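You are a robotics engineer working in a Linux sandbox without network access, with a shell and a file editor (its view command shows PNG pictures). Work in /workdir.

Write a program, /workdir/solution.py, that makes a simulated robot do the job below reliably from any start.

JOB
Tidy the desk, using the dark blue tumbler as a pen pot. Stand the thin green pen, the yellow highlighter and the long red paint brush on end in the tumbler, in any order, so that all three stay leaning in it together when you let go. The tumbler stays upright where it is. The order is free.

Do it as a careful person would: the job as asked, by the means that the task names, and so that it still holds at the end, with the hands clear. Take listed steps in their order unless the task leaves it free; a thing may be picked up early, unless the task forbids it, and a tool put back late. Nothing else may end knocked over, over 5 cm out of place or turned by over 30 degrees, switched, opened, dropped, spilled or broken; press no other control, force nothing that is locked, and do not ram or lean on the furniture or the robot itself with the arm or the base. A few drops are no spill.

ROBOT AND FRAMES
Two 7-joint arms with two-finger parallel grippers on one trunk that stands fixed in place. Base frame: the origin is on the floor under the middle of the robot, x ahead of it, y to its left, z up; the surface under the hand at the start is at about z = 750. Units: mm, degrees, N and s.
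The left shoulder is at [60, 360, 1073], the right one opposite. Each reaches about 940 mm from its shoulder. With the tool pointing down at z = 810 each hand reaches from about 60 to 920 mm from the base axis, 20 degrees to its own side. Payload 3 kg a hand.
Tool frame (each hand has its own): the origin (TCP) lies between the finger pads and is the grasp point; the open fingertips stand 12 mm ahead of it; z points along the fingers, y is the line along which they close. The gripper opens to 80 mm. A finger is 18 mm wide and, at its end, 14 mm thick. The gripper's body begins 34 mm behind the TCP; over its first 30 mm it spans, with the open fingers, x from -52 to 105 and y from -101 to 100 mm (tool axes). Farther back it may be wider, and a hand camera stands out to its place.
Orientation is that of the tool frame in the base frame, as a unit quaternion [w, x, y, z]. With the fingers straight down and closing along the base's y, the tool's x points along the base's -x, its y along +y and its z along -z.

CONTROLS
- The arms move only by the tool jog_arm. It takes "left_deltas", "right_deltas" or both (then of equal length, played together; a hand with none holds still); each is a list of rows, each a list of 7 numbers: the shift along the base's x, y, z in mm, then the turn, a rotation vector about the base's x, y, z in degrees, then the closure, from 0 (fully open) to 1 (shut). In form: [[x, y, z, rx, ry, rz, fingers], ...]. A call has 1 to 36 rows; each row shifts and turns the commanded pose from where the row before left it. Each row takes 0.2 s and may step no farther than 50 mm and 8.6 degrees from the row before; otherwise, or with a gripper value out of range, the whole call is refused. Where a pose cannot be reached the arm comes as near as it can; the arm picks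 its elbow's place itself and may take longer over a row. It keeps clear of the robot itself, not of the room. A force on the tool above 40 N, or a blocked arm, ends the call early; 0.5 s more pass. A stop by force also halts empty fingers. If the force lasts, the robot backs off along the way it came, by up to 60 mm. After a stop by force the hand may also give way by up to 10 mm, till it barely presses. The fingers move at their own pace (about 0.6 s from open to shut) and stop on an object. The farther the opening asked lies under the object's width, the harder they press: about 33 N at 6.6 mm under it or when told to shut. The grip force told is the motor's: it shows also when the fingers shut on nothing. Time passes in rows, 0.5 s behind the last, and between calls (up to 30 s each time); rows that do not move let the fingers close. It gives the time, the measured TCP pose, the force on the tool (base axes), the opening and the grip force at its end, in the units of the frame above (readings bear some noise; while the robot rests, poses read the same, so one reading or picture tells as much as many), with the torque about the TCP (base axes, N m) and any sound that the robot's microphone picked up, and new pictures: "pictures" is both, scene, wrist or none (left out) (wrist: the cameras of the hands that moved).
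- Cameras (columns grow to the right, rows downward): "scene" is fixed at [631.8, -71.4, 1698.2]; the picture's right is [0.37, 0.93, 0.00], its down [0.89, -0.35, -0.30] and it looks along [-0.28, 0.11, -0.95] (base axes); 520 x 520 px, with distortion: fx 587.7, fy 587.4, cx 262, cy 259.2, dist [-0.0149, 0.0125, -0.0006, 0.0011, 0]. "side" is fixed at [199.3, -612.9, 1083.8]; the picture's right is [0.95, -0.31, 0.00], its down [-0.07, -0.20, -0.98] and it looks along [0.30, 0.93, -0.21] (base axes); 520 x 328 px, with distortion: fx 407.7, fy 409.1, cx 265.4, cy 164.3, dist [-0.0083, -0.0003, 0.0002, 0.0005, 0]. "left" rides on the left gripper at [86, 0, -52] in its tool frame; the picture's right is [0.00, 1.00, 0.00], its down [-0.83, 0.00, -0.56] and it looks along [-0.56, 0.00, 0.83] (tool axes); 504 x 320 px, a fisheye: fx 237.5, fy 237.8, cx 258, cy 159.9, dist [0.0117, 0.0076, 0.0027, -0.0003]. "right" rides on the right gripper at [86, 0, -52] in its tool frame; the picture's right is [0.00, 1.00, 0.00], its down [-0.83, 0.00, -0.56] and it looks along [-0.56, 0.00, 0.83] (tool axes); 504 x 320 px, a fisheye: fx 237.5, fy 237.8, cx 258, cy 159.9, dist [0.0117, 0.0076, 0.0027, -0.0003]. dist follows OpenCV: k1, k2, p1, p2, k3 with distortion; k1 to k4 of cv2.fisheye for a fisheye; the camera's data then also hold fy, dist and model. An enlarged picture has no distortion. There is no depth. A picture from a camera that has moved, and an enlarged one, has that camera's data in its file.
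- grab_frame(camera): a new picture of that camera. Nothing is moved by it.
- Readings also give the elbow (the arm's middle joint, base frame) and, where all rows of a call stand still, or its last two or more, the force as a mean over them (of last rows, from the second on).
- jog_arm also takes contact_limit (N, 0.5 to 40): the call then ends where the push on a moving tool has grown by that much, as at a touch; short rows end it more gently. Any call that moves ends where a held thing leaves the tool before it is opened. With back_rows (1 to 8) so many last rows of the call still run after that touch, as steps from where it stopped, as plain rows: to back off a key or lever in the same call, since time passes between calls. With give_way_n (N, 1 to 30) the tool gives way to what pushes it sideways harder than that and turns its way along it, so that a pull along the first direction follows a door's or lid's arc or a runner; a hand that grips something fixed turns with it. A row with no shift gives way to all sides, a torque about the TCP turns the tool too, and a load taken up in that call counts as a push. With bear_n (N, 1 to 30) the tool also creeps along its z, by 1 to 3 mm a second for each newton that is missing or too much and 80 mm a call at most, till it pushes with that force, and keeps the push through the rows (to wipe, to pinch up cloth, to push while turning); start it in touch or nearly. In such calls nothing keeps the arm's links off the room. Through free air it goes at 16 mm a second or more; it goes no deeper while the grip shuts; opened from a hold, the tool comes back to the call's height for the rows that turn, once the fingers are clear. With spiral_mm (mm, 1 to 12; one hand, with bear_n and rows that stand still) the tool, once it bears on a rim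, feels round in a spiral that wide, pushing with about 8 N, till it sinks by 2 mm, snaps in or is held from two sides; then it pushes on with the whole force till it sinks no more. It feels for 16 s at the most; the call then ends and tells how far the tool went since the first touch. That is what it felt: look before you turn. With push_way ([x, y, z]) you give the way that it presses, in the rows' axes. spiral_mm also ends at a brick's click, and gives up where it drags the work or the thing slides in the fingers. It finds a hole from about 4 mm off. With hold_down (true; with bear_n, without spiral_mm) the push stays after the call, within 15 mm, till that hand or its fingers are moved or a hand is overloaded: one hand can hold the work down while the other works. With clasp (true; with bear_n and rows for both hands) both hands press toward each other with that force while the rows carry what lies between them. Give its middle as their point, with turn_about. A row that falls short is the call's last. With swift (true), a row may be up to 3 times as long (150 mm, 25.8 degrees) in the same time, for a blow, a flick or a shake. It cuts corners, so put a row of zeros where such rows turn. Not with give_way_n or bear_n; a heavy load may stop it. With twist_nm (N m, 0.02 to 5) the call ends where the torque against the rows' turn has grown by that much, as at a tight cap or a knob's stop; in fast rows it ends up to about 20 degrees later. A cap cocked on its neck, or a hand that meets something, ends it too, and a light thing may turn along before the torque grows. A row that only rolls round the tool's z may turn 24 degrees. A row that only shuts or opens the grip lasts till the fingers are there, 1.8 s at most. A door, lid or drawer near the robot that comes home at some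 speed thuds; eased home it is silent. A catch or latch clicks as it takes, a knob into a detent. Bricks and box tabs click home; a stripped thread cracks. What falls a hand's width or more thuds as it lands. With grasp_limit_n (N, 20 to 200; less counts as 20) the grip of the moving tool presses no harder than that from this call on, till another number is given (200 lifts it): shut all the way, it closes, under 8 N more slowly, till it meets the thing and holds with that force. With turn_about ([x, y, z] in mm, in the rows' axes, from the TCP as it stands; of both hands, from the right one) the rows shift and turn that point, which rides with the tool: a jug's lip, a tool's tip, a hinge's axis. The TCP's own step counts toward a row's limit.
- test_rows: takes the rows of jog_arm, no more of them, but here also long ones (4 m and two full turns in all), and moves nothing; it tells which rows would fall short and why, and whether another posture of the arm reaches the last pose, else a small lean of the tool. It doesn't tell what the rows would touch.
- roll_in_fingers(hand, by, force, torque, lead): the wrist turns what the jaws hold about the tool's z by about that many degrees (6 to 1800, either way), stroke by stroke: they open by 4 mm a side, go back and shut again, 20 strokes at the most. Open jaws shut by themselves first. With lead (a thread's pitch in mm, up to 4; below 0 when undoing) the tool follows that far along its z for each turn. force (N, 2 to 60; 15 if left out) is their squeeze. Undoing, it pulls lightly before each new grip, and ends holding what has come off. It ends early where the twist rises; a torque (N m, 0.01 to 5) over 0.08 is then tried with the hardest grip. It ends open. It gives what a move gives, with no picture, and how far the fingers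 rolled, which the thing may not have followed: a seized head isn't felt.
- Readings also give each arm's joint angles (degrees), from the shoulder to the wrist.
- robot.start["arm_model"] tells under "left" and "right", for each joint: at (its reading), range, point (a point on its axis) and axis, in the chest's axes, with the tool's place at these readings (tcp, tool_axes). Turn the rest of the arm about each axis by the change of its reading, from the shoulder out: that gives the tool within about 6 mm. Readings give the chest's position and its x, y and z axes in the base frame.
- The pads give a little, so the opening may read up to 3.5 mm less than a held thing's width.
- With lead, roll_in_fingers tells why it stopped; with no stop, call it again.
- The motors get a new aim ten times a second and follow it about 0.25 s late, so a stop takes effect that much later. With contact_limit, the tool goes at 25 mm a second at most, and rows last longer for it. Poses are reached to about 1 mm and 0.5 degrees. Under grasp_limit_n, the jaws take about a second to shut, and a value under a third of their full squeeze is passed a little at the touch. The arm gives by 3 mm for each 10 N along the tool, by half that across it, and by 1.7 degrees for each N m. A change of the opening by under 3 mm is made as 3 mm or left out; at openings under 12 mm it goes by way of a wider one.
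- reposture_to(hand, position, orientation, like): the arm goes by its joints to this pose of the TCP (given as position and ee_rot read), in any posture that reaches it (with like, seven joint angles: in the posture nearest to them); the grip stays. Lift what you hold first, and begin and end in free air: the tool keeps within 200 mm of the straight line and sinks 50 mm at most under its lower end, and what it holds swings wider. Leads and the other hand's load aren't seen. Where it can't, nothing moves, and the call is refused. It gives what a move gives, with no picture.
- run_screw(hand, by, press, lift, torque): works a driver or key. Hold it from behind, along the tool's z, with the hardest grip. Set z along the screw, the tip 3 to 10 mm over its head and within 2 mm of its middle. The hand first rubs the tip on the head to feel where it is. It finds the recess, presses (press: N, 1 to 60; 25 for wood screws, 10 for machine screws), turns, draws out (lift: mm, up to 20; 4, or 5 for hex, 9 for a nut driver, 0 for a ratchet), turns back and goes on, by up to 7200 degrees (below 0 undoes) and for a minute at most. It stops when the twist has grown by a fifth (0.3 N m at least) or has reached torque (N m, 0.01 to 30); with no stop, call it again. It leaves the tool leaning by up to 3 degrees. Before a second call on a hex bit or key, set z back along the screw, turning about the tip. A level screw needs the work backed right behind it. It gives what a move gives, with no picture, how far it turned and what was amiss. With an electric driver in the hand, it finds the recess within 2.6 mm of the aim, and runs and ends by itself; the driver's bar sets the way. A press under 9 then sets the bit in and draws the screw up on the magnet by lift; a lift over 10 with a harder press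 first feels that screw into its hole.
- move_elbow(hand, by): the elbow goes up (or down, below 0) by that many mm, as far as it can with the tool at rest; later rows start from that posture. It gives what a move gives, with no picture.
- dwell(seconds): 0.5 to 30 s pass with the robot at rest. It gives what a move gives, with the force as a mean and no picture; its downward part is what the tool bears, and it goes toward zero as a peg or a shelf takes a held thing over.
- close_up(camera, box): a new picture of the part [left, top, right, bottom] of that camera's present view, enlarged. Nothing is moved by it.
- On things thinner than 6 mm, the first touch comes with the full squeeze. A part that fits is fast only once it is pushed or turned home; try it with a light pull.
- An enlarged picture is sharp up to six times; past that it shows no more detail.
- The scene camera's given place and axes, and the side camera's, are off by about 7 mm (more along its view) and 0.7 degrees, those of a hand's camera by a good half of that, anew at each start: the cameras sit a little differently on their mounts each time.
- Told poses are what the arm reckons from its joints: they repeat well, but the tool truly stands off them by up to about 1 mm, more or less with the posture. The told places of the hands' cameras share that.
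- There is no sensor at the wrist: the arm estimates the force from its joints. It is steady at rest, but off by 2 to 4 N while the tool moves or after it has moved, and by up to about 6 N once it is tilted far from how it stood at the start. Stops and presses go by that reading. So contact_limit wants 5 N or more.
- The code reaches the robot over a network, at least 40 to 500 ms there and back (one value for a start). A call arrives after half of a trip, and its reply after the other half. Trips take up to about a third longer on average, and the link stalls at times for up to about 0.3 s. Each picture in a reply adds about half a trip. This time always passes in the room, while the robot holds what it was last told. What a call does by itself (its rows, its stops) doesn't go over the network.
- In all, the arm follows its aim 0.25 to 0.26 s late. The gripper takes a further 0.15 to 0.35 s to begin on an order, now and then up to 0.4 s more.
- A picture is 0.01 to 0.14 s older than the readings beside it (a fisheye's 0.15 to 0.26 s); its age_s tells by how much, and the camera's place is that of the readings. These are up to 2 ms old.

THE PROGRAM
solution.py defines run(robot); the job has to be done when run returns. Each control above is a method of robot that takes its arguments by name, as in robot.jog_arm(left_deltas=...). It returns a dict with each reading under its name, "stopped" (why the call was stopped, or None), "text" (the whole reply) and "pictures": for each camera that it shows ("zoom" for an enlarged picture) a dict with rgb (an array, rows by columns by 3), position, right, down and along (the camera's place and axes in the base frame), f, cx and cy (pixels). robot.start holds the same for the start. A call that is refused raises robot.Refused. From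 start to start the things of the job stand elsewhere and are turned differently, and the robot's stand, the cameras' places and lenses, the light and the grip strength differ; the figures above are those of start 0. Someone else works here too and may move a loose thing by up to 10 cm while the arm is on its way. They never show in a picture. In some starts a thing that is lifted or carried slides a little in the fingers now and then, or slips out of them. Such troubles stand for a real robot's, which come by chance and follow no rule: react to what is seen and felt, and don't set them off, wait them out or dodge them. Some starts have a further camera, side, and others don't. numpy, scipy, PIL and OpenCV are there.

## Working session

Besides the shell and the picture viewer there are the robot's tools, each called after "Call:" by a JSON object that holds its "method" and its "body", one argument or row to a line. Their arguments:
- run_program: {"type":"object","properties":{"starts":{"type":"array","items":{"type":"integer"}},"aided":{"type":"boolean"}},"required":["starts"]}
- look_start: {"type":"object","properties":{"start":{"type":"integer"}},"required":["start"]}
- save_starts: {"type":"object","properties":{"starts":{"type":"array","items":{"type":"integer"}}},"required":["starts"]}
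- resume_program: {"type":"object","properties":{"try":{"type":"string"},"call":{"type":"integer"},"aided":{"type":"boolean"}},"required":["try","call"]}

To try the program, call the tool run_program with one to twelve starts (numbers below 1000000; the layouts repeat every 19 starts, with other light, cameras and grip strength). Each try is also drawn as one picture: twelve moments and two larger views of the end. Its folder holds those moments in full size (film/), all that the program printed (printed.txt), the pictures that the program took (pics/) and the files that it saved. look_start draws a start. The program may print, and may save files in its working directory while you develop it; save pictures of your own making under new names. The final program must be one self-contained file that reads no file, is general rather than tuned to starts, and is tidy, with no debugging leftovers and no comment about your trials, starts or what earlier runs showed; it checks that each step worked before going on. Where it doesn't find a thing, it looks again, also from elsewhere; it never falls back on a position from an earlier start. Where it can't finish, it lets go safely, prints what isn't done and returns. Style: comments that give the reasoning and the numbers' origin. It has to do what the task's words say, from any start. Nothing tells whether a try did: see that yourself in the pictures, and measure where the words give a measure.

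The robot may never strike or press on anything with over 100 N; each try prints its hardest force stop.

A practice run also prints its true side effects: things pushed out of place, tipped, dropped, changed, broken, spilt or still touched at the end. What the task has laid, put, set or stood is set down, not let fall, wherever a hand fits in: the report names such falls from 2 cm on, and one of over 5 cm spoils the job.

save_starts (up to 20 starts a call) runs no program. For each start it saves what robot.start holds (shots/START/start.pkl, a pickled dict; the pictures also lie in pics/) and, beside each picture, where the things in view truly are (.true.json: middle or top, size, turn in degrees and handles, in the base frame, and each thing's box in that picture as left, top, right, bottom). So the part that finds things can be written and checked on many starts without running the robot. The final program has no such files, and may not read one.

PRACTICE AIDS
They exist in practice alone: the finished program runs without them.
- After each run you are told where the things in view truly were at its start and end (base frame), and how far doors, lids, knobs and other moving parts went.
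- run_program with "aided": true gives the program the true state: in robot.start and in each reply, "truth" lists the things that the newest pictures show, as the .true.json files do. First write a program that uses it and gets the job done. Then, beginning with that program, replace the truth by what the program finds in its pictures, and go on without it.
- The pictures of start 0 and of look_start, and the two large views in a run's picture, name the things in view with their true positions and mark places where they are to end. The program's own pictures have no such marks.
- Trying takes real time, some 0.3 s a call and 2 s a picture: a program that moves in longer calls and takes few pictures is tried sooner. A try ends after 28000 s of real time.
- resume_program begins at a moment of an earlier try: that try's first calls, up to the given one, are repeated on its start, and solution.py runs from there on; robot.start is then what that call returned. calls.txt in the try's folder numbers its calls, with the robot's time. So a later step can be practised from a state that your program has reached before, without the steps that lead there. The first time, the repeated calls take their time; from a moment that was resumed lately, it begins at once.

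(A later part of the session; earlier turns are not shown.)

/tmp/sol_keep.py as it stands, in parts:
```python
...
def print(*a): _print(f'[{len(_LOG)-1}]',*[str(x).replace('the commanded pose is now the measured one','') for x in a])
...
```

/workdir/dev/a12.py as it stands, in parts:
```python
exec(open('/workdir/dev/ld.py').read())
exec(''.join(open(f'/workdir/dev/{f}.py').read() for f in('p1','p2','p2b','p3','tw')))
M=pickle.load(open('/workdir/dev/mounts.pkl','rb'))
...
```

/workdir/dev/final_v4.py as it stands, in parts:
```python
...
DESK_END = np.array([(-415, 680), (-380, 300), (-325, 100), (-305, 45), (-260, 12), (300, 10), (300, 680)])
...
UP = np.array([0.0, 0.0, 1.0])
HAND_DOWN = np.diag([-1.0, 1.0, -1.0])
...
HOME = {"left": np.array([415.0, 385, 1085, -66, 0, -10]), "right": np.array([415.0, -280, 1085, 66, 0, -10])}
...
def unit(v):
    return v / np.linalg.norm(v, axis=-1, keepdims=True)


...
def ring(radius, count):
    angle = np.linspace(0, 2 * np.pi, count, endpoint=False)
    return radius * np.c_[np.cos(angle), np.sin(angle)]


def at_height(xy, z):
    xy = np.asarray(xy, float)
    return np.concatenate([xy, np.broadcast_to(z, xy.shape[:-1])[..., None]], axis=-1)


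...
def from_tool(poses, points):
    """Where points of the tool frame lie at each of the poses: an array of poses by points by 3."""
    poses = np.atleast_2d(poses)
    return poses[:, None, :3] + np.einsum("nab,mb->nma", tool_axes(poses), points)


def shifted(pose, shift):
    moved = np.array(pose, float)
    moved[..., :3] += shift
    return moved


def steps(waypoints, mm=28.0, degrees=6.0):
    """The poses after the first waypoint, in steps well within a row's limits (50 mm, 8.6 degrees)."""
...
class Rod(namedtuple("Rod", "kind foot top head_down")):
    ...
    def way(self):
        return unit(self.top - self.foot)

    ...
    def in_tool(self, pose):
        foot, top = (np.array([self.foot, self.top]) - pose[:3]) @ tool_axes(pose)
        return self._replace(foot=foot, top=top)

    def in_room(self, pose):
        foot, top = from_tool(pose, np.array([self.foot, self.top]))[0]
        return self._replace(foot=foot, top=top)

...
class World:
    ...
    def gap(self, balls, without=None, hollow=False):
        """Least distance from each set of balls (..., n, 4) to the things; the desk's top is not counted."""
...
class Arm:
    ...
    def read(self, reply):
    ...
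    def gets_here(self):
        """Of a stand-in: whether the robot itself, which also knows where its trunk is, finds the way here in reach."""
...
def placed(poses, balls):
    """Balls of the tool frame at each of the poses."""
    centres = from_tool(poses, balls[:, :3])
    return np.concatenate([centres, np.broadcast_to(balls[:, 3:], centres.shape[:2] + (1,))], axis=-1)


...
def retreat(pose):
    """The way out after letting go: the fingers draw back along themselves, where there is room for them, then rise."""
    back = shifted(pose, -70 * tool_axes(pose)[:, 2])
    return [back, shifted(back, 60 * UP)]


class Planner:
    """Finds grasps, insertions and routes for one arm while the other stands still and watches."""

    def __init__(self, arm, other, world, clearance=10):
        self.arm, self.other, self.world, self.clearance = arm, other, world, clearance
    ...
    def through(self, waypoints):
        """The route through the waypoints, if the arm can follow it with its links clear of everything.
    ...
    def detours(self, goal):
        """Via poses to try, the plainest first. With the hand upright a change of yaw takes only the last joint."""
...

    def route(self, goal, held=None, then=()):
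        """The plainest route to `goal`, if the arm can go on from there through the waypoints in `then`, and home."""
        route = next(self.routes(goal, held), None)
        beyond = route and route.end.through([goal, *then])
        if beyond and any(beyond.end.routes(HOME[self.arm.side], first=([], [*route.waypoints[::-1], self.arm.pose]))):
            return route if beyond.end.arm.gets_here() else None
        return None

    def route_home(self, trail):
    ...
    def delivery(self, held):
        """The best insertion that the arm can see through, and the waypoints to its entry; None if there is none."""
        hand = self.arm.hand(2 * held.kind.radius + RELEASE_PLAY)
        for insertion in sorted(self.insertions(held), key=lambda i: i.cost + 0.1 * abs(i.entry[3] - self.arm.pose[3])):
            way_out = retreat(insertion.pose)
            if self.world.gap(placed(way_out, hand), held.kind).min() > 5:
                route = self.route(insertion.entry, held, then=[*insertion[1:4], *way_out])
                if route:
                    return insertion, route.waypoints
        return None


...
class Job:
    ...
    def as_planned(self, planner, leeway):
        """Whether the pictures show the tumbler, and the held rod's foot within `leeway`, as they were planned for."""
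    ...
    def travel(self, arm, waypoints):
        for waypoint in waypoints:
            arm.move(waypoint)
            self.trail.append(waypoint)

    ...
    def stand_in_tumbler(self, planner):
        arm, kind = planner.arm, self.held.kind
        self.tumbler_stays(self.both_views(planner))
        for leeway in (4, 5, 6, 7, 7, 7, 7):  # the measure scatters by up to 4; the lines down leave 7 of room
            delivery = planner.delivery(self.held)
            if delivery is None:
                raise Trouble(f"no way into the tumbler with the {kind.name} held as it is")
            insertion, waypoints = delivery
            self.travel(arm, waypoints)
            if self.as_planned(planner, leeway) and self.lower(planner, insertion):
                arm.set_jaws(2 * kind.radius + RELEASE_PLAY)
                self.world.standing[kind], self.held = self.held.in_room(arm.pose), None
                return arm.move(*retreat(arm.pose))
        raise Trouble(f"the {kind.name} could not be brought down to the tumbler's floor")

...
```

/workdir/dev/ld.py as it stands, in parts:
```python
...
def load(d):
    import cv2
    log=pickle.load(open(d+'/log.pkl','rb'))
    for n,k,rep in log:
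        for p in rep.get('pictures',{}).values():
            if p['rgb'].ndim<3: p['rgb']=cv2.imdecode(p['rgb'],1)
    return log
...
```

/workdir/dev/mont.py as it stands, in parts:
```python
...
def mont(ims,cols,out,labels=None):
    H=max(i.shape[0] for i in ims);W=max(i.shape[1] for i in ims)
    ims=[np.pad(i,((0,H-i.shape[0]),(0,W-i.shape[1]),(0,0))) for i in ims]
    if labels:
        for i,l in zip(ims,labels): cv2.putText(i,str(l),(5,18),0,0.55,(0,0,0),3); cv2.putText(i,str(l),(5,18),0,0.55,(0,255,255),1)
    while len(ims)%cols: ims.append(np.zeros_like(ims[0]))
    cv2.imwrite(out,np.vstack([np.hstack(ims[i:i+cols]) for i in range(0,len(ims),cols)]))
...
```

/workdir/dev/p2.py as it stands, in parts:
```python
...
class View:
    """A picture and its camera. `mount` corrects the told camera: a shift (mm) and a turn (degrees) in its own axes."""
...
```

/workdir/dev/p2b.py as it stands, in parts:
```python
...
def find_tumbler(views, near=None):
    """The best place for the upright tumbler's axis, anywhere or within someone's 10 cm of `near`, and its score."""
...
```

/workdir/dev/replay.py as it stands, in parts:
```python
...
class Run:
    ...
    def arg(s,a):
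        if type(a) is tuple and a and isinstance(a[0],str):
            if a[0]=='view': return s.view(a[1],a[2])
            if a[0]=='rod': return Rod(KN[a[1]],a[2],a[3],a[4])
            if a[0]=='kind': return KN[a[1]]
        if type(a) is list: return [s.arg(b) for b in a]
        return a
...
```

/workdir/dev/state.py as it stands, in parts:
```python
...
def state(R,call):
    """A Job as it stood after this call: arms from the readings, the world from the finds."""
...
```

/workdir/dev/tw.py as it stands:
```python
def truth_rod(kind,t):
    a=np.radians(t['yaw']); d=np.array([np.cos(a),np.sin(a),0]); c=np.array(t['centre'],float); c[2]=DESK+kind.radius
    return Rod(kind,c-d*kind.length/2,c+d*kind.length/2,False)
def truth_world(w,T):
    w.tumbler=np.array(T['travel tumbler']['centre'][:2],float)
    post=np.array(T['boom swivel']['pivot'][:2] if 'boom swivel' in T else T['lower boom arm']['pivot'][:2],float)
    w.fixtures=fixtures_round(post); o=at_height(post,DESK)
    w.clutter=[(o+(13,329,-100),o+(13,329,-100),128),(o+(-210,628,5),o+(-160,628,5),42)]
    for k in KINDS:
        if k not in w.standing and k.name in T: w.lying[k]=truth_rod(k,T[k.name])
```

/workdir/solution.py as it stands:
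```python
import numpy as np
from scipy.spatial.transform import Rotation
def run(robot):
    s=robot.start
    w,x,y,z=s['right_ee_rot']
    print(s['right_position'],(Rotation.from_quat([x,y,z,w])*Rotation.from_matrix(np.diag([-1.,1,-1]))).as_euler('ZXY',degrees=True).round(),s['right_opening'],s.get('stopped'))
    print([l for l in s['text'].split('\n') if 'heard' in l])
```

Call:
{"method": "resume_program", "body": {
  "try": "016_start3809",
  "call": 179
}}

```text
start 3809: the program ran to its end; ended at 260 s after 0 calls; force stops 0; side effects: none; picture: runs/017_start3809/film.png
truly, at the start (base frame, mm): pen middle [410.0, 95.0, 755.0], turned -127.0 degrees; travel tumbler middle [583.0, 121.0, 808.0], turned 92.0 degrees; highlighter middle [532.0, -64.0, 758.0], turned -28.0 degrees; paint brush middle [461.0, 203.0, 756.0], turned -5.0 degrees; lower boom arm middle [700.0, -206.0, 1029.0], turned to -0.0 degrees (shut -25.0, open 20.0); microphone middle [700.0, 497.0, 1174.0], turned to -0.0 degrees (shut -35.0, open 35.0); upper boom arm middle [698.0, 82.0, 1251.0], turned to -0.0 degrees (shut -20.0, open 45.0); boom swivel middle [700.0, -215.0, 806.0], turned to -0.0 degrees (shut -20.0, open 75.0); knotted sock middle [699.0, -211.0, 780.0]; mouse wheel middle [545.0, 416.0, 784.0], turned to 0.0 degrees (shut 0.0, open 360.0); computer mouse middle [515.0, 412.0, 773.0], turned -82.0 degrees; knotted sock middle [613.0, -227.0, 696.0]; studio speaker middle [938.0, 45.0, 930.0], turned -115.0 degrees
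truly, at the end (base frame, mm): pen middle [319.0, 112.0, 760.0], turned 10.0 degrees; travel tumbler middle [583.0, 121.0, 808.0], turned 92.0 degrees; highlighter middle [587.0, 132.0, 814.0], turned -118.0 degrees; paint brush middle [461.0, 203.0, 756.0], turned -5.0 degrees; microphone middle [700.0, 497.0, 1174.0], turned to -0.0 degrees (shut -35.0, open 35.0); mouse wheel middle [545.0, 416.0, 784.0], turned to 0.0 degrees (shut 0.0, open 360.0); computer mouse middle [515.0, 412.0, 773.0], turned -82.0 degrees; upper boom arm middle [698.0, 82.0, 1251.0], turned to -0.0 degrees (shut -20.0, open 45.0); black keyboard mute key middle [500.0, 572.0, 774.0], slid to -0.0 (shut 0.0, open 4.0); black keyboard number pad enter key middle [519.0, 572.0, 774.0], slid to -0.0 (shut 0.0, open 4.0); black keyboard number pad dot key middle [500.0, 591.0, 774.0], slid to -0.0 (shut 0.0, open 4.0); black keyboard calc key middle [538.0, 573.0, 774.0], slid to -0.0 (shut 0.0, open 4.0); black keyboard number pad three key middle [519.0, 591.0, 774.0], slid to -0.0 (shut 0.0, open 4.0); black keyboard plus key middle [557.0, 573.0, 774.0], slid to -0.0 (shut 0.0, open 4.0); leather wallet middle [713.0, 113.0, 757.0]; black keyboard number pad zero key middle [499.0, 610.0, 774.0], slid to -0.0 (shut 0.0, open 4.0)
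truly, parts that move: lower boom arm turns from -25 (shut) to 20 (open) degrees: -0 at the start, -0 to -0 on the way, -0 at the end; microphone turns from -35 (shut) to 35 (open) degrees: -0 at the start, -0 to -0 on the way, -0 at the end; upper boom arm turns from -20 (shut) to 45 (open) degrees: -0 at the start, -0 to -0 on the way, -0 at the end; boom swivel turns from -20 (shut) to 75 (open) degrees: -0 at the start, -0 to -0 on the way, -0 at the end; mouse wheel turns from 0 (shut) to 360 (open) degrees: 0 at the start, 0 to 0 on the way, 0 at the end; black keyboard mute key slides from 0 (shut) to 4 (open) mm: -0 at the start, -0 to -0 on the way, -0 at the end; black keyboard number pad enter key slides from 0 (shut) to 4 (open) mm: -0 at the start, -0 to -0 on the way, -0 at the end; black keyboard number pad dot key slides from 0 (shut) to 4 (open) mm: -0 at the start, -0 to -0 on the way, -0 at the end
[430.0, 129.1, 1026.8] [ 84.  -4. -36.] 0.0 stopped in row 13 (right hand): the held thing left the tool; the commanded pose is now the measured one
['heard: thud']
```

```bash
cd /workdir; cp dev/final_v4.py solution.py; export OMP_NUM_THREADS=1; cat > dev/d8.py <<'E'
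exec(open('/workdir/dev/state.py').read())
import glob
for d in sorted(glob.glob('/workdir/runs/0*')):
    try: R=Run(d)
    except Exception as e: continue
    for i,(n,k,rep) in enumerate(R.log):
        if n=='jog_arm' and 'left the tool' in (rep['stopped'] or ''):
            s='left' if 'left_deltas' in k else 'right'
            w,x,y,z=rep[s+'_ee_rot']; e=(Rotation.from_quat([x,y,z,w])*Rotation.from_matrix(HAND_DOWN)).as_euler('ZXY',degrees=True)
            pose=np.r_[rep[s+'_position'],e]
            last=[(fi,R.arg(fr[0])) for fn,fi,fa,fr in R.F if fn=='find_lying' and fi<i][-1]
            j=next(j for j in range(last[0],i) if R.log[j][0]=='jog_arm'); r2=R.log[j][2]
            w,x,y,z=r2[s+'_ee_rot']; p0=np.r_[r2[s+'_position'],(Rotation.from_quat([x,y,z,w])*Rotation.from_matrix(HAND_DOWN)).as_euler('ZXY',degrees=True)]
            rod=last[1].in_tool(p0).in_room(pose)
            nxt=[R.arg(fr[0]) for fn,fi,fa,fr in R.F if fn=='find_lying' and fi>i and fr[0][1]==rod.kind.name and fr[1]>.3]
            print(d[-13:],i,rod.kind.name[:5],rep['stopped'][8:18],len(k[s+'_deltas']),'mid',rod.middle,'tilt %.0f'%np.degrees(np.arcsin(abs(rod.way[2]))),'->',(nxt[0].middle-rod.middle)[:2] if nxt else None)
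E
python3 dev/d8.py 2>&1 | tail -40
```

```text
ns/007_start1 142 paint in row 4 ( 4 mid [364.5 117.6 861.1] tilt 0 -> [-3.8  3.4]
s/008_start18 52 highl in row 4 ( 4 mid [406.8 -23.  866.9] tilt 0 -> [-1.1 -7. ]
s/008_start18 79 highl in row 4 ( 4 mid [405.3 -29.7 855.4] tilt 0 -> [-2.4 -5.1]
ns/008_start2 151 paint in row 6 ( 21 mid [457.4 200.4 891.6] tilt 27 -> [ -3.6 -55.7]
ns/008_start4 230 pen in row 3 ( 4 mid [359.4 -33.  831.5] tilt 0 -> [1.8 1. ]
ns/008_start4 310 pen in row 4 ( 4 mid [358.5 -31.9 863.6] tilt 0 -> [1.6 6.9]
ns/008_start6 53 highl in row 6 ( 22 mid [548.8 -48.1 867. ] tilt 0 -> [4.5 3.5]
ns/010_start0 54 highl in row 4 ( 4 mid [457.4 132.9 865.8] tilt 0 -> [ 9.1 -2.6]
ns/010_start0 82 highl in row 4 ( 4 mid [466.6 129.8 855.7] tilt 0 -> [-7.  -1.3]
s/010_start12 54 highl in row 4 ( 4 mid [432.8 107.7 867.3] tilt 0 -> [ 10.7 -23.8]
s/010_start12 134 pen in row 4 ( 4 mid [361.1  88.9 851.5] tilt 0 -> [ -6.5 -11.1]
s/010_start12 162 pen in row 4 ( 4 mid [355.5  80.1 863.7] tilt 0 -> [ -8. -14.]
ns/010_start4 145 pen in row 1 ( 22 mid [355.3  -4.9 870.8] tilt 0 -> [-26.9 -33.6]
013_start1901 203 paint in row 4 ( 4 mid [367.9 198.7 864.2] tilt 1 -> [-11.5   1.9]
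013_start1901 236 paint in row 16  29 mid [392.1 166.1 941.4] tilt 53 -> [-32.8  55. ]
013_start1901 304 paint in row 10  32 mid [376.2 184.1 898.3] tilt 26 -> [3.8 5.8]
013_start1907 54 highl in row 4 ( 4 mid [490.5 -67.2 867.1] tilt 0 -> [-52.6  -1. ]
013_start1907 135 pen in row 4 ( 4 mid [490.   90.6 859.8] tilt 0 -> [-6.   3.8]
013_start1907 163 pen in row 4 ( 4 mid [485.1  94.4 863.5] tilt 0 -> [-16.1  -1.5]
015_start1910 262 paint in row 3 ( 23 mid [476.4 160.1 875.9] tilt 10 -> [-1.9  4.5]
015_start1917 232 paint in row 4 ( 4 mid [437.9 155.8 853.4] tilt 0 -> [-3.5  2.8]
015_start1917 278 paint in row 3 ( 24 mid [ 450.8  124.4 1033.9] tilt 10 -> [-2.5 10.1]
015_start1922 70 highl in row 4 ( 4 mid [351.5  68.9 865.8] tilt 0 -> [-8.2 -5.3]
```

```bash
cd /workdir; export OMP_NUM_THREADS=1; cat > dev/d9.py <<'E'
import sys,json,glob
for _f in ('p1','p2','p2b','p3','p4'): exec(open(f'/workdir/dev/{_f}.py').read())
np.set_printoptions(precision=0,suppress=True,linewidth=200)
d=sys.argv[1]; near=np.array(list(map(float,sys.argv[2:4])))
for f in sorted(glob.glob(d+'/pics/*.json')):
    p=json.load(open(f)); nm=f.split('/')[-1][:-5]
    if 'zoom' not in nm: print('   ',nm,np.array(p['position'])); continue
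    p['rgb']=cv2.imread(f[:-5]+'.png')[...,::-1]
    p={k:np.array(v) if type(v) is list else v for k,v in p.items()}
    c,s=find_tumbler([View('z',p)],near); print(nm,'L' if p['position'][1]>0 else 'R',c,round(s,2))
E
python3 dev/d9.py runs/016_start3806 423 30 | tail -n +12 | tr '\n' ';'
```

```text
    041_right [ 418. -157. 1036.];    046_left [ 376.  470. 1122.];    048_right [ 376. -366. 1119.];052_zoom L [420.  24.] 0.6;055_zoom R [425.  19.] 0.75;    065_left [505.  28. 926.];    070_left [506.  29. 839.];    077_left [505.  28. 817.];    095_left [ 375.  470. 1122.];    097_right [ 411. -381. 1085.];100_zoom L [420.  24.] 0.58;103_zoom R [424.  19.] 0.75;    115_right [510. -75. 968.];    120_right [507. -75. 882.];    128_left [ 412.  486. 1082.];    130_right [ 376. -364. 1120.];132_zoom L [420.  22.] 0.59;136_zoom R [425.  19.] 0.75;    148_left [553. -27. 964.];    153_left [554. -24. 878.];    159_left [554. -24. 856.];164_zoom R [424.  18.] 0.74;    166_left [553. -24. 964.];172_zoom R [425.  19.] 0.76;    174_left [415. 107. 988.];178_zoom R [424.  19.] 0.76;    180_left [381.  98. 987.];184_zoom R [424.  19.] 0.77;    186_left [381.  98. 939.];    197_left [ 375.  470. 1123.];    199_right [ 411. -381. 1085.];202_zoom L [420.  24.] 0.45;205_zoom R [425.  19.] 0.77;    213_right [ 340. -119.  968.];    217_right [ 340. -116.  882.];    224_right [ 340. -115.  860.];228_zoom L [421.  24.] 0.47;    230_right [ 339. -115.  968.];238_zoom L [420.  24.] 0.46;    240_right [ 452.  -47. 1007.];244_zoom L [420.  24.] 0.46;    246_right [ 452.  -46. 1004.];249_zoom L [420.  24.] 0.45;    251_right [451. -46. 956.];    267_left [ 413.  486. 1082.];    269_right [ 375. -367. 1119.];271_zoom L [421.  24.] 0.44;274_zoom R [425.  19.] 0.76;    283_right [407. 148. 969.];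    287_right [405. 150. 883.];    294_right [405. 150. 860.];298_zoom L [421.  24.] 0.39;    300_right [406. 150. 969.];307_zoom L [421.  23.] 0.45;    309_right [ 402.  -60. 1031.];313_zoom L [421.  23.] 0.45;    315_right [ 404.  -64. 1035.];319_zoom L [420.  24.] 0.45;    321_right [ 404.  -70. 1034.];324_zoom L [420.  23.] 0.44;    326_right [402. -70. 986.];    341_left [ 413.  486. 1082.];    343_right [ 377. -366. 1120.];345_zoom L [417.  17.] 0.45;348_zoom R [421.  12.] 0.67;
```

View /workdir/runs/016_start3806/film.png

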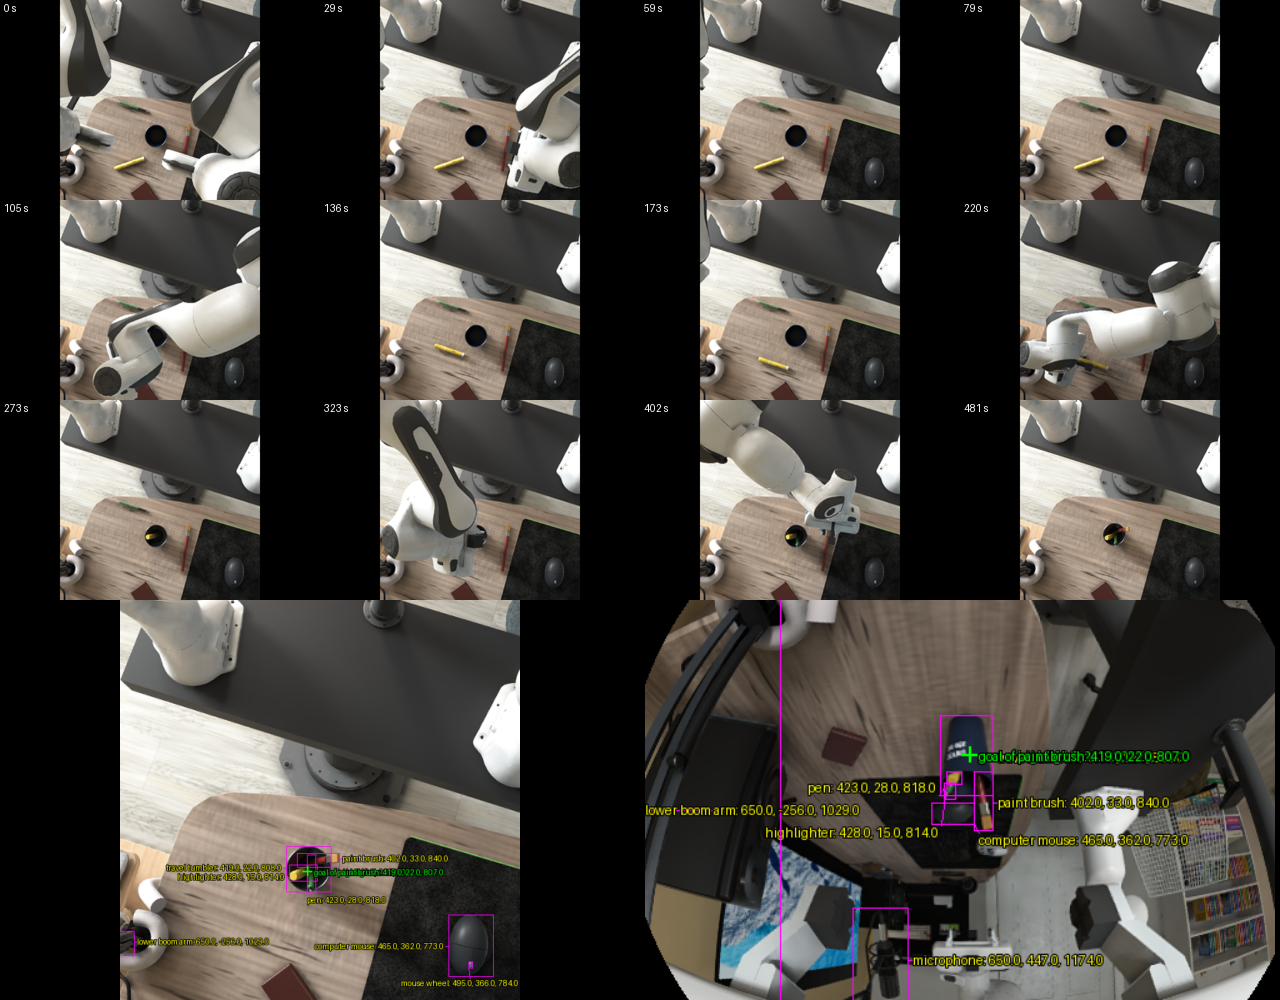

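```bash
cd /workdir; cat dev/mont.py; python3 - <<'E'
import cv2,glob
exec(open('/workdir/dev/mont.py').read())
d='/workdir/runs/016_start3806/pics/'
n=['307_zoom','309_right','319_zoom','321_right','324_zoom','326_right','345_zoom','348_zoom']
mont([cv2.imread(d+x+'.png') for x in n],4,'/workdir/m.png',n)
E
tail -32 runs/016_start3806/calls.txt | tr '\n' ';'
```

```text
import sys, cv2, numpy as np, os
def mont(ims,cols,out,labels=None):
    H=max(i.shape[0] for i in ims);W=max(i.shape[1] for i in ims)
    ims=[np.pad(i,((0,H-i.shape[0]),(0,W-i.shape[1]),(0,0))) for i in ims]
    if labels:
        for i,l in zip(ims,labels): cv2.putText(i,str(l),(5,18),0,0.55,(0,0,0),3); cv2.putText(i,str(l),(5,18),0,0.55,(0,255,255),1)
    while len(ims)%cols: ims.append(np.zeros_like(ims[0]))
    cv2.imwrite(out,np.vstack([np.hstack(ims[i:i+cols]) for i in range(0,len(ims),cols)]))
if __name__=='__main__':
    fs=sys.argv[2:]
    mont([cv2.imread(f) for f in fs],int(sys.argv[1]),'/workdir/m.png',[os.path.basename(f) for f in fs])
276 433.2 s grab_frame;277 434.2 s test_rows;278 435.1 s jog_arm;279 436.3 s dwell;280 436.5 s close_up;281 437.9 s dwell;282 438.1 s grab_frame;283 441.3 s jog_arm;284 442.5 s dwell;285 442.7 s close_up;286 444.0 s dwell;287 444.2 s grab_frame;288 446.2 s jog_arm;289 450.1 s jog_arm;290 452.4 s jog_arm;291 453.3 s jog_arm;292 454.9 s jog_arm;293 456.9 s jog_arm;294 457.1 s test_rows;295 457.4 s test_rows;296 465.3 s jog_arm;297 471.1 s jog_arm;298 472.8 s jog_arm;299 474.0 s dwell;300 474.2 s grab_frame;301 475.6 s dwell;302 475.9 s grab_frame;303 477.5 s dwell;304 477.7 s close_up;305 479.8 s jog_arm;306 481.0 s dwell;307 481.2 s close_up;Traceback (most recent call last):
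  File "<stdin>", line 2, in <module>
  File "<string>", line 11, in <module>
IndexError: list index out of range
```

View /workdir/m.png

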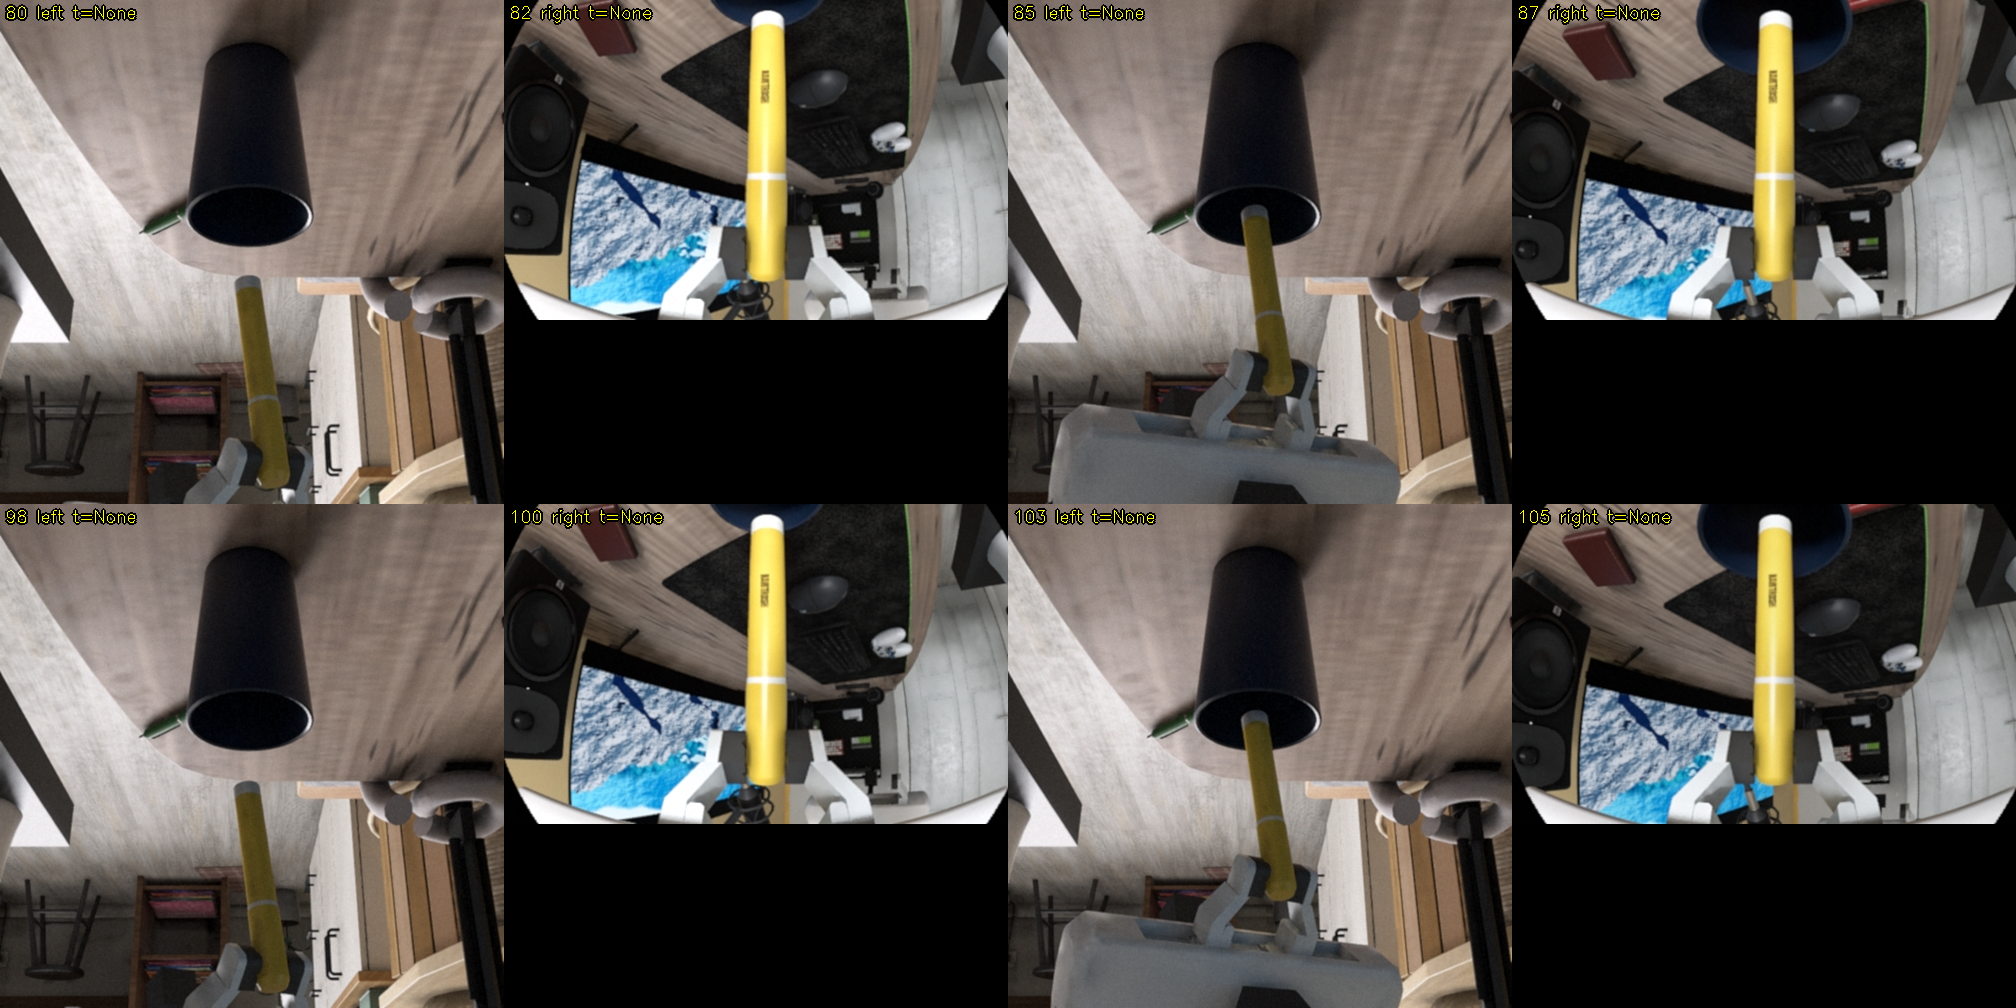

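```bash
cd /workdir/runs/016_start3806/pics; python3 /workdir/dev/mont.py 3 319_zoom.png 324_zoom.png 345_zoom.png 326_right.png 274_zoom.png 348_zoom.png; python3 -c "
import cv2; i=cv2.imread('/workdir/m.png'); cv2.imwrite('/workdir/m.png',cv2.resize(i,None,fx=.8,fy=.8))"
```

```text
(no output)
```

View /workdir/m.png

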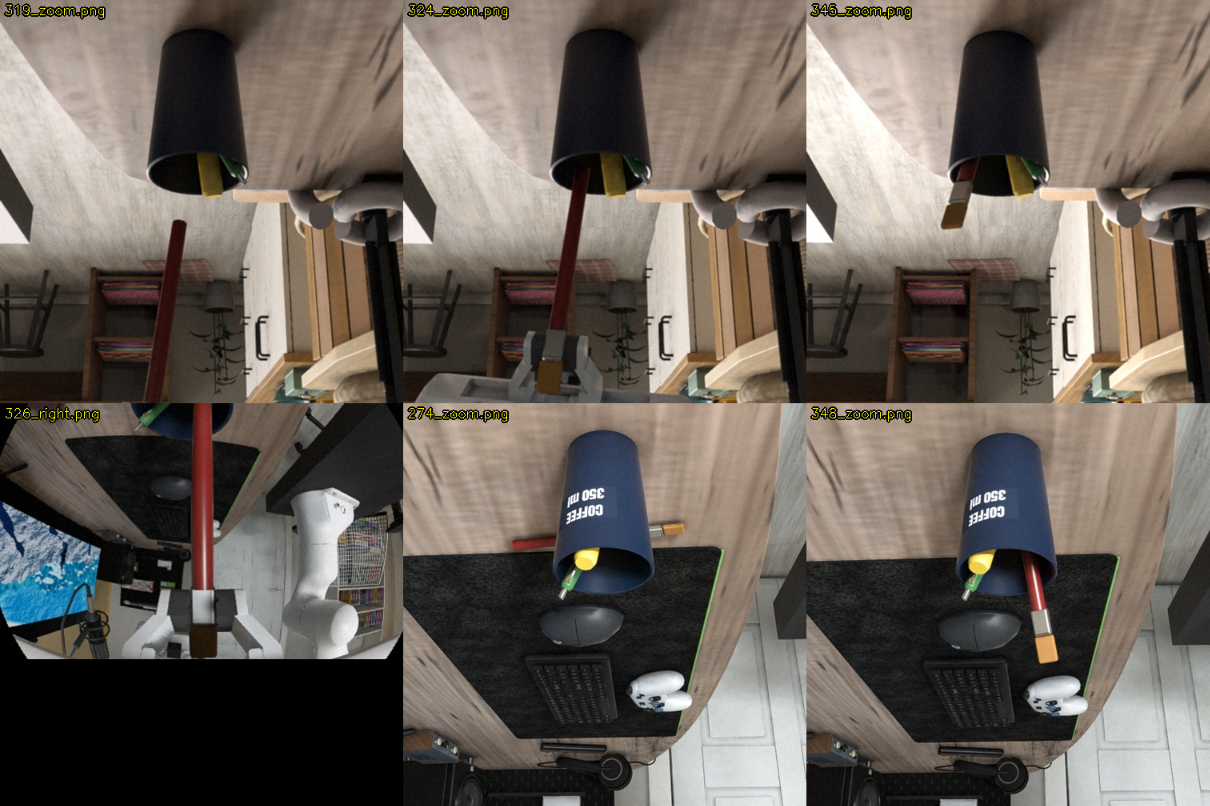

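```bash
cd /workdir; cat > solution.py <<'E'
def run(robot):
    s=robot.start
    print(s['right_position'],s['right_force'],s['right_opening'],s.get('stopped'))
E
```

```text
(no output)
```

Call:
{"method": "resume_program", "body": {
  "try": "016_start3806",
  "call": 290
}}

```text
start 3806: the program ran to its end; ended at 452 s after 0 calls; force stops 0; side effects: paint brush is still touched; picture: runs/018_start3806/film.png
truly, at the start (base frame, mm): pen middle [343.0, -95.0, 755.0], turned 90.0 degrees; travel tumbler middle [423.0, 30.0, 808.0], turned 27.0 degrees; highlighter middle [559.0, -38.0, 758.0], turned -53.0 degrees; paint brush middle [434.0, 155.0, 756.0], turned -172.0 degrees; upper boom arm middle [648.0, 32.0, 1251.0], turned to -0.0 degrees (shut -20.0, open 45.0); lower boom arm middle [650.0, -256.0, 1029.0], turned to -0.0 degrees (shut -25.0, open 20.0); microphone middle [650.0, 447.0, 1174.0], turned to -0.0 degrees (shut -35.0, open 35.0); boom swivel middle [650.0, -265.0, 806.0], turned to -0.0 degrees (shut -20.0, open 75.0); computer mouse middle [465.0, 362.0, 773.0], turned -82.0 degrees
truly, at the end (base frame, mm): pen middle [423.0, 28.0, 818.0], turned -164.0 degrees; travel tumbler middle [419.0, 22.0, 808.0], turned 30.0 degrees; highlighter middle [427.0, 14.0, 814.0], turned -49.0 degrees; paint brush middle [403.0, 15.0, 845.0], turned 128.0 degrees; microphone middle [650.0, 447.0, 1174.0], turned to -0.0 degrees (shut -35.0, open 35.0); leather wallet middle [663.0, 64.0, 757.0]; mouse wheel middle [495.0, 366.0, 784.0], turned to 0.0 degrees (shut 0.0, open 360.0); computer mouse middle [465.0, 362.0, 773.0], turned -82.0 degrees; black keyboard mute key middle [450.0, 522.0, 774.0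], slid to -0.0 (shut 0.0, open 4.0); black keyboard number pad enter key middle [469.0, 522.0, 774.0], slid to -0.0 (shut 0.0, open 4.0); black keyboard calc key middle [488.0, 523.0, 774.0], slid to -0.0 (shut 0.0, open 4.0); black keyboard number pad dot key middle [449.0, 541.0, 774.0], slid to -0.0 (shut 0.0, open 4.0); black keyboard number pad three key middle [468.0, 541.0, 774.0], slid to -0.0 (shut 0.0, open 4.0); black keyboard plus key middle [507.0, 523.0, 774.0], slid to -0.0 (shut 0.0, open 4.0); black keyboard number pad six key middle [487.0, 542.0, 774.0], slid to -0.0 (shut 0.0, open 4.0); black keyboard number pad minus key middle [526.0, 524.0, 774.0], slid to -0.0 (shut 0.0, open 4.0)
truly, parts that move: upper boom arm turns from -20 (shut) to 45 (open) degrees: -0 at the start, -0 to -0 on the way, -0 at the end; lower boom arm turns from -25 (shut) to 20 (open) degrees: -0 at the start, -0 to -0 on the way, -0 at the end; microphone turns from -35 (shut) to 35 (open) degrees: -0 at the start, -0 to -0 on the way, -0 at the end; boom swivel turns from -20 (shut) to 75 (open) degrees: -0 at the start, -0 to -0 on the way, -0 at the end; black keyboard mute key slides from 0 (shut) to 4 (open) mm: -0 at the start, -0 to -0 on the way, -0 at the end; black keyboard number pad enter key slides from 0 (shut) to 4 (open) mm: -0 at the start, -0 to -0 on the way, -0 at the end; black keyboard calc key slides from 0 (shut) to 4 (open) mm: -0 at the start, -0 to -0 on the way, -0 at the end; black keyboard number pad dot key slides from 0 (shut) to 4 (open) mm: -0 at the start, -0 to -0 on the way, -0 at the end
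[397.1, 12.8, 905.9] [-0.1, -2.4, 1.1] 13.2 stopped in row 8 (right hand): the force on the tool changed by as much as was asked; the commanded pose now lies on the row's line, as far along as the tool got
```

```bash
cd /workdir; cp dev/final_v4.py solution.py; rm -rf dev/old4; mkdir dev/old4; cp dev/p*.py dev/old4/; python3 - <<'E'
def sub(f,a,b):
    p=f'dev/{f}.py'; s=open(p).read(); assert s.count(a)==1,(f,a,s.count(a)); open(p,'w').write(s.replace(a,b))
sub('p3','''    def route(self, goal, held=None, then=()):
        """The plainest route to `goal`, if the arm can go on from there through the waypoints in `then`, and home."""
        route = next(self.routes(goal, held), None)
        beyond = route and route.end.through([goal, *then])
        if beyond and any(beyond.end.routes(HOME[self.arm.side], first=([], [*route.waypoints[::-1], self.arm.pose]))):
            return route if beyond.end.arm.gets_here() else None
        return None
''','''    def leads_on(self, route, then):
        """Whether the arm can go on from the route's end through the waypoints in `then`, and from there home."""
        beyond, back = route.end.through([route.waypoints[-1], *then]), [*route.waypoints[::-1], self.arm.pose]
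        return beyond and any(beyond.end.routes(HOME[self.arm.side], first=([], back))) and beyond.end.arm.gets_here()

    def route(self, goal, held=None, then=()):
        """The plainest route to `goal`, if it leads on through the waypoints in `then`."""
        route = next(self.routes(goal, held), None)
        return route if route and self.leads_on(route, then) else None
''')
sub('p3','''            way_out = retreat(insertion.pose)
            if self.world.gap(placed(way_out, hand), held.kind).min() > 5:
                route = self.route(insertion.entry, held, then=[*insertion[1:4], *way_out])
                if route:
                    return insertion, route.waypoints
        return None
''','''            if self.world.gap(placed(retreat(insertion.pose), hand), held.kind).min() > 5:
                route = self.route(insertion.entry, held, then=down_and_out(insertion))
                if route:
                    return insertion, route.waypoints
        return None

    def exposure(self, held, waypoints):
        """How likely the rod is to end off the desk, or out of reach behind the boom, if it slips out on this way.

        A rod that falls level stays within about 20 of the spot; one that lands on its end goes half its length
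        and more. Each row also counts a little in itself, so that the shorter of two safe ways wins."""
        post, outline = self.world.post, np.float32(DESK_END)
        feet, tops = from_tool(steps([self.arm.pose, *waypoints]), np.array([held.foot, held.top])).transpose(1, 0, 2)
        room = [min(cv2.pointPolygonTest(outline, spot, True), 40 - spot[0]) for spot in (feet + tops)[:, :2] / 2 - post]
        scatter = 20 + 70 * np.abs(unit(tops - feet)[:, 2])
        return np.sum(np.exp(-(np.maximum(room, 0) / scatter) ** 2 / 2) + 0.02)

    def safest_carry(self, held, insertion):
        """The least exposed waypoints to the entry; mostly the rod stays level and low till it is by the tumbler."""
        start, goal = self.arm.pose, insertion.entry
        ways = list(self.detours(goal))
        for offset in np.vstack([ring(radius, 8) for radius in (60, 110, 160)]):
            upright = shifted(goal, at_height(offset, 0))
            ways += [[upright], [np.r_[upright[:2], start[2], goal[3], start[4:]], upright]]
        ways.sort(key=lambda vias: self.exposure(held, [*vias, goal]))
        routes = self.routes(goal, held, first=ways)
        return next((route.waypoints for route in routes if self.leads_on(route, down_and_out(insertion))), None)
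''')
sub('p3','''    return [back, shifted(back, 60 * UP)]
''','''    return [back, shifted(back, 60 * UP)]


def down_and_out(insertion):
    """The waypoints that follow an insertion's entry."""
    return [insertion.dipped, insertion.on_line, insertion.pose, *retreat(insertion.pose)]
''')
sub('p4','''            self.travel(arm, waypoints)
            if self.as_planned(planner, leeway)''','''            self.travel(arm, planner.safest_carry(self.held, insertion) or waypoints)
            if self.as_planned(planner, leeway)''')
E
sed -n 120,200p dev/mock.py | cut -c1-220
```

```text
                if g<-3: s.note(f'held rod hits by {-g:.0f} at {rod.foot-at_height(w.tumbler,0)}')
            L=b.link_balls(b.joints)
            if w.gap(L)<0 : s.note(f'{side} links hit by {-w.gap(L):.0f}')
            if capsule_gap(L,o.capsules())<-15: s.note('arms touch')
            if rod and row[2]>10 and s.pivot:
                r=Rotation.from_euler('y',s.pivot,degrees=True); b.held=b.held._replace(foot=r.apply(b.held.foot),top=r.apply(b.held.top)); s.pivot=0
            if rod and s.slip is not None and np.abs(row[:3]).max()>8:
                s.slip-=1
                if s.slip<=0:
                    s.slip=None; s.slips-=1; b.held=None; b.opening=0.; s.disturb(kind,rod,60); return s.reply('the held thing left the tool')
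            if s.moves and not rod and contact_limit and 820<b.pos[2]<826 and s.rng.random()<.5:
                s.moves-=1; k=min(w.lying,key=lambda k:segment_distance(b.pos,w.lying[k].foot,w.lying[k].top)); 
                for _ in range(20):
                    old=w.lying[k]; s.disturb(k)
                    if w.gap(hand-(0,0,55,0))>3: break
                    w.lying[k]=old
        return s.reply()
class View:
    def __init__(s,camera,*a): s.camera=camera
    def hide(s,b): pass
    def correct(s,m): pass
    def of_desk(s,c): return s
def calibrate(v): return {'left':0,'right':0}
def find_post(v): return M.w.post+M.rng.normal(0,1.5,2),1
def find_clutter(v): return list(M.w.clutter)
def find_tumbler(v,near=None): return M.w.tumbler+M.rng.normal(0,.8,2),1
def find_lying(v,k,before=None):
    r=M.w.lying.get(k)
    if not r: return Rod.lying_at(k,(0,0),0,False),0
    r=r.with_foot(False); return Rod.lying_at(k,r.middle[:2]+M.rng.normal(0,.7,2),bearing(r.way)+M.rng.normal(0,.4),False),1
def find_standing(v,k,t,before=None):
    r=M.w.standing.get(k)
    if not r: return before,0
    return r._replace(foot=r.foot+at_height(M.rng.normal(0,3,2),0),top=r.top+at_height(M.rng.normal(0,2,2),0)),50
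def find_held(v,pose,held):
    h=next((b.held for b in M.b.values() if b.held),None)
    return (h._replace(foot=h.foot+M.rng.normal(0,1,3)*(1,0,1)).with_foot(held.head_down),1) if h else (held,0)
_choose=Job.choose
def choose(s):
    t=time.process_time(); r=_choose(s); p=r[0]; M.errands+=1; M.shifts+=not r[1]
    print('  >','stand' if r[1] else 'SHIFT',p.grasp.held.kind.name,p.planner.arm.side,p.grasp.pose,np.array(p.grasp.pinch[:4],float),'cost %.0f'%p.grasp.cost,len(p.waypoints),'%.1fs'%(time.process_time()-t)); return r
Job.choose=choose
_lower=Job.lower
def lower(s,p,i): print('    in',i.pose[3:],'cost %.0f'%i.cost,np.degrees(p.arm.joints)); return _lower(s,p,i)
Job.lower=lower
if __name__=='__main__':
    scatter=int(sys.argv[1]); seeds=[]
    for a in sys.argv[2:]: seeds+=list(range(*map(int,a.split(':')))) if ':' in a else [int(a)]
    for seed in seeds:
        print('=====',seed,'layout',seed%19); M=Mock(seed%19,seed,scatter); M.errands=M.shifts=0; t=time.process_time()
        try: run(M)
        except Exception: traceback.print_exc(file=sys.stdout)
        bad=[n for n in M.notes if n[0]=='!']
        print('RESULT',seed,'OK' if len(M.w.standing)==3 else 'FAIL','errands',M.errands,'shifts',M.shifts,'bad',len(bad),'calls',M.calls,'tests',M.tests,'cpu %.0f'%(time.process_time()-t),flush=True)
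```

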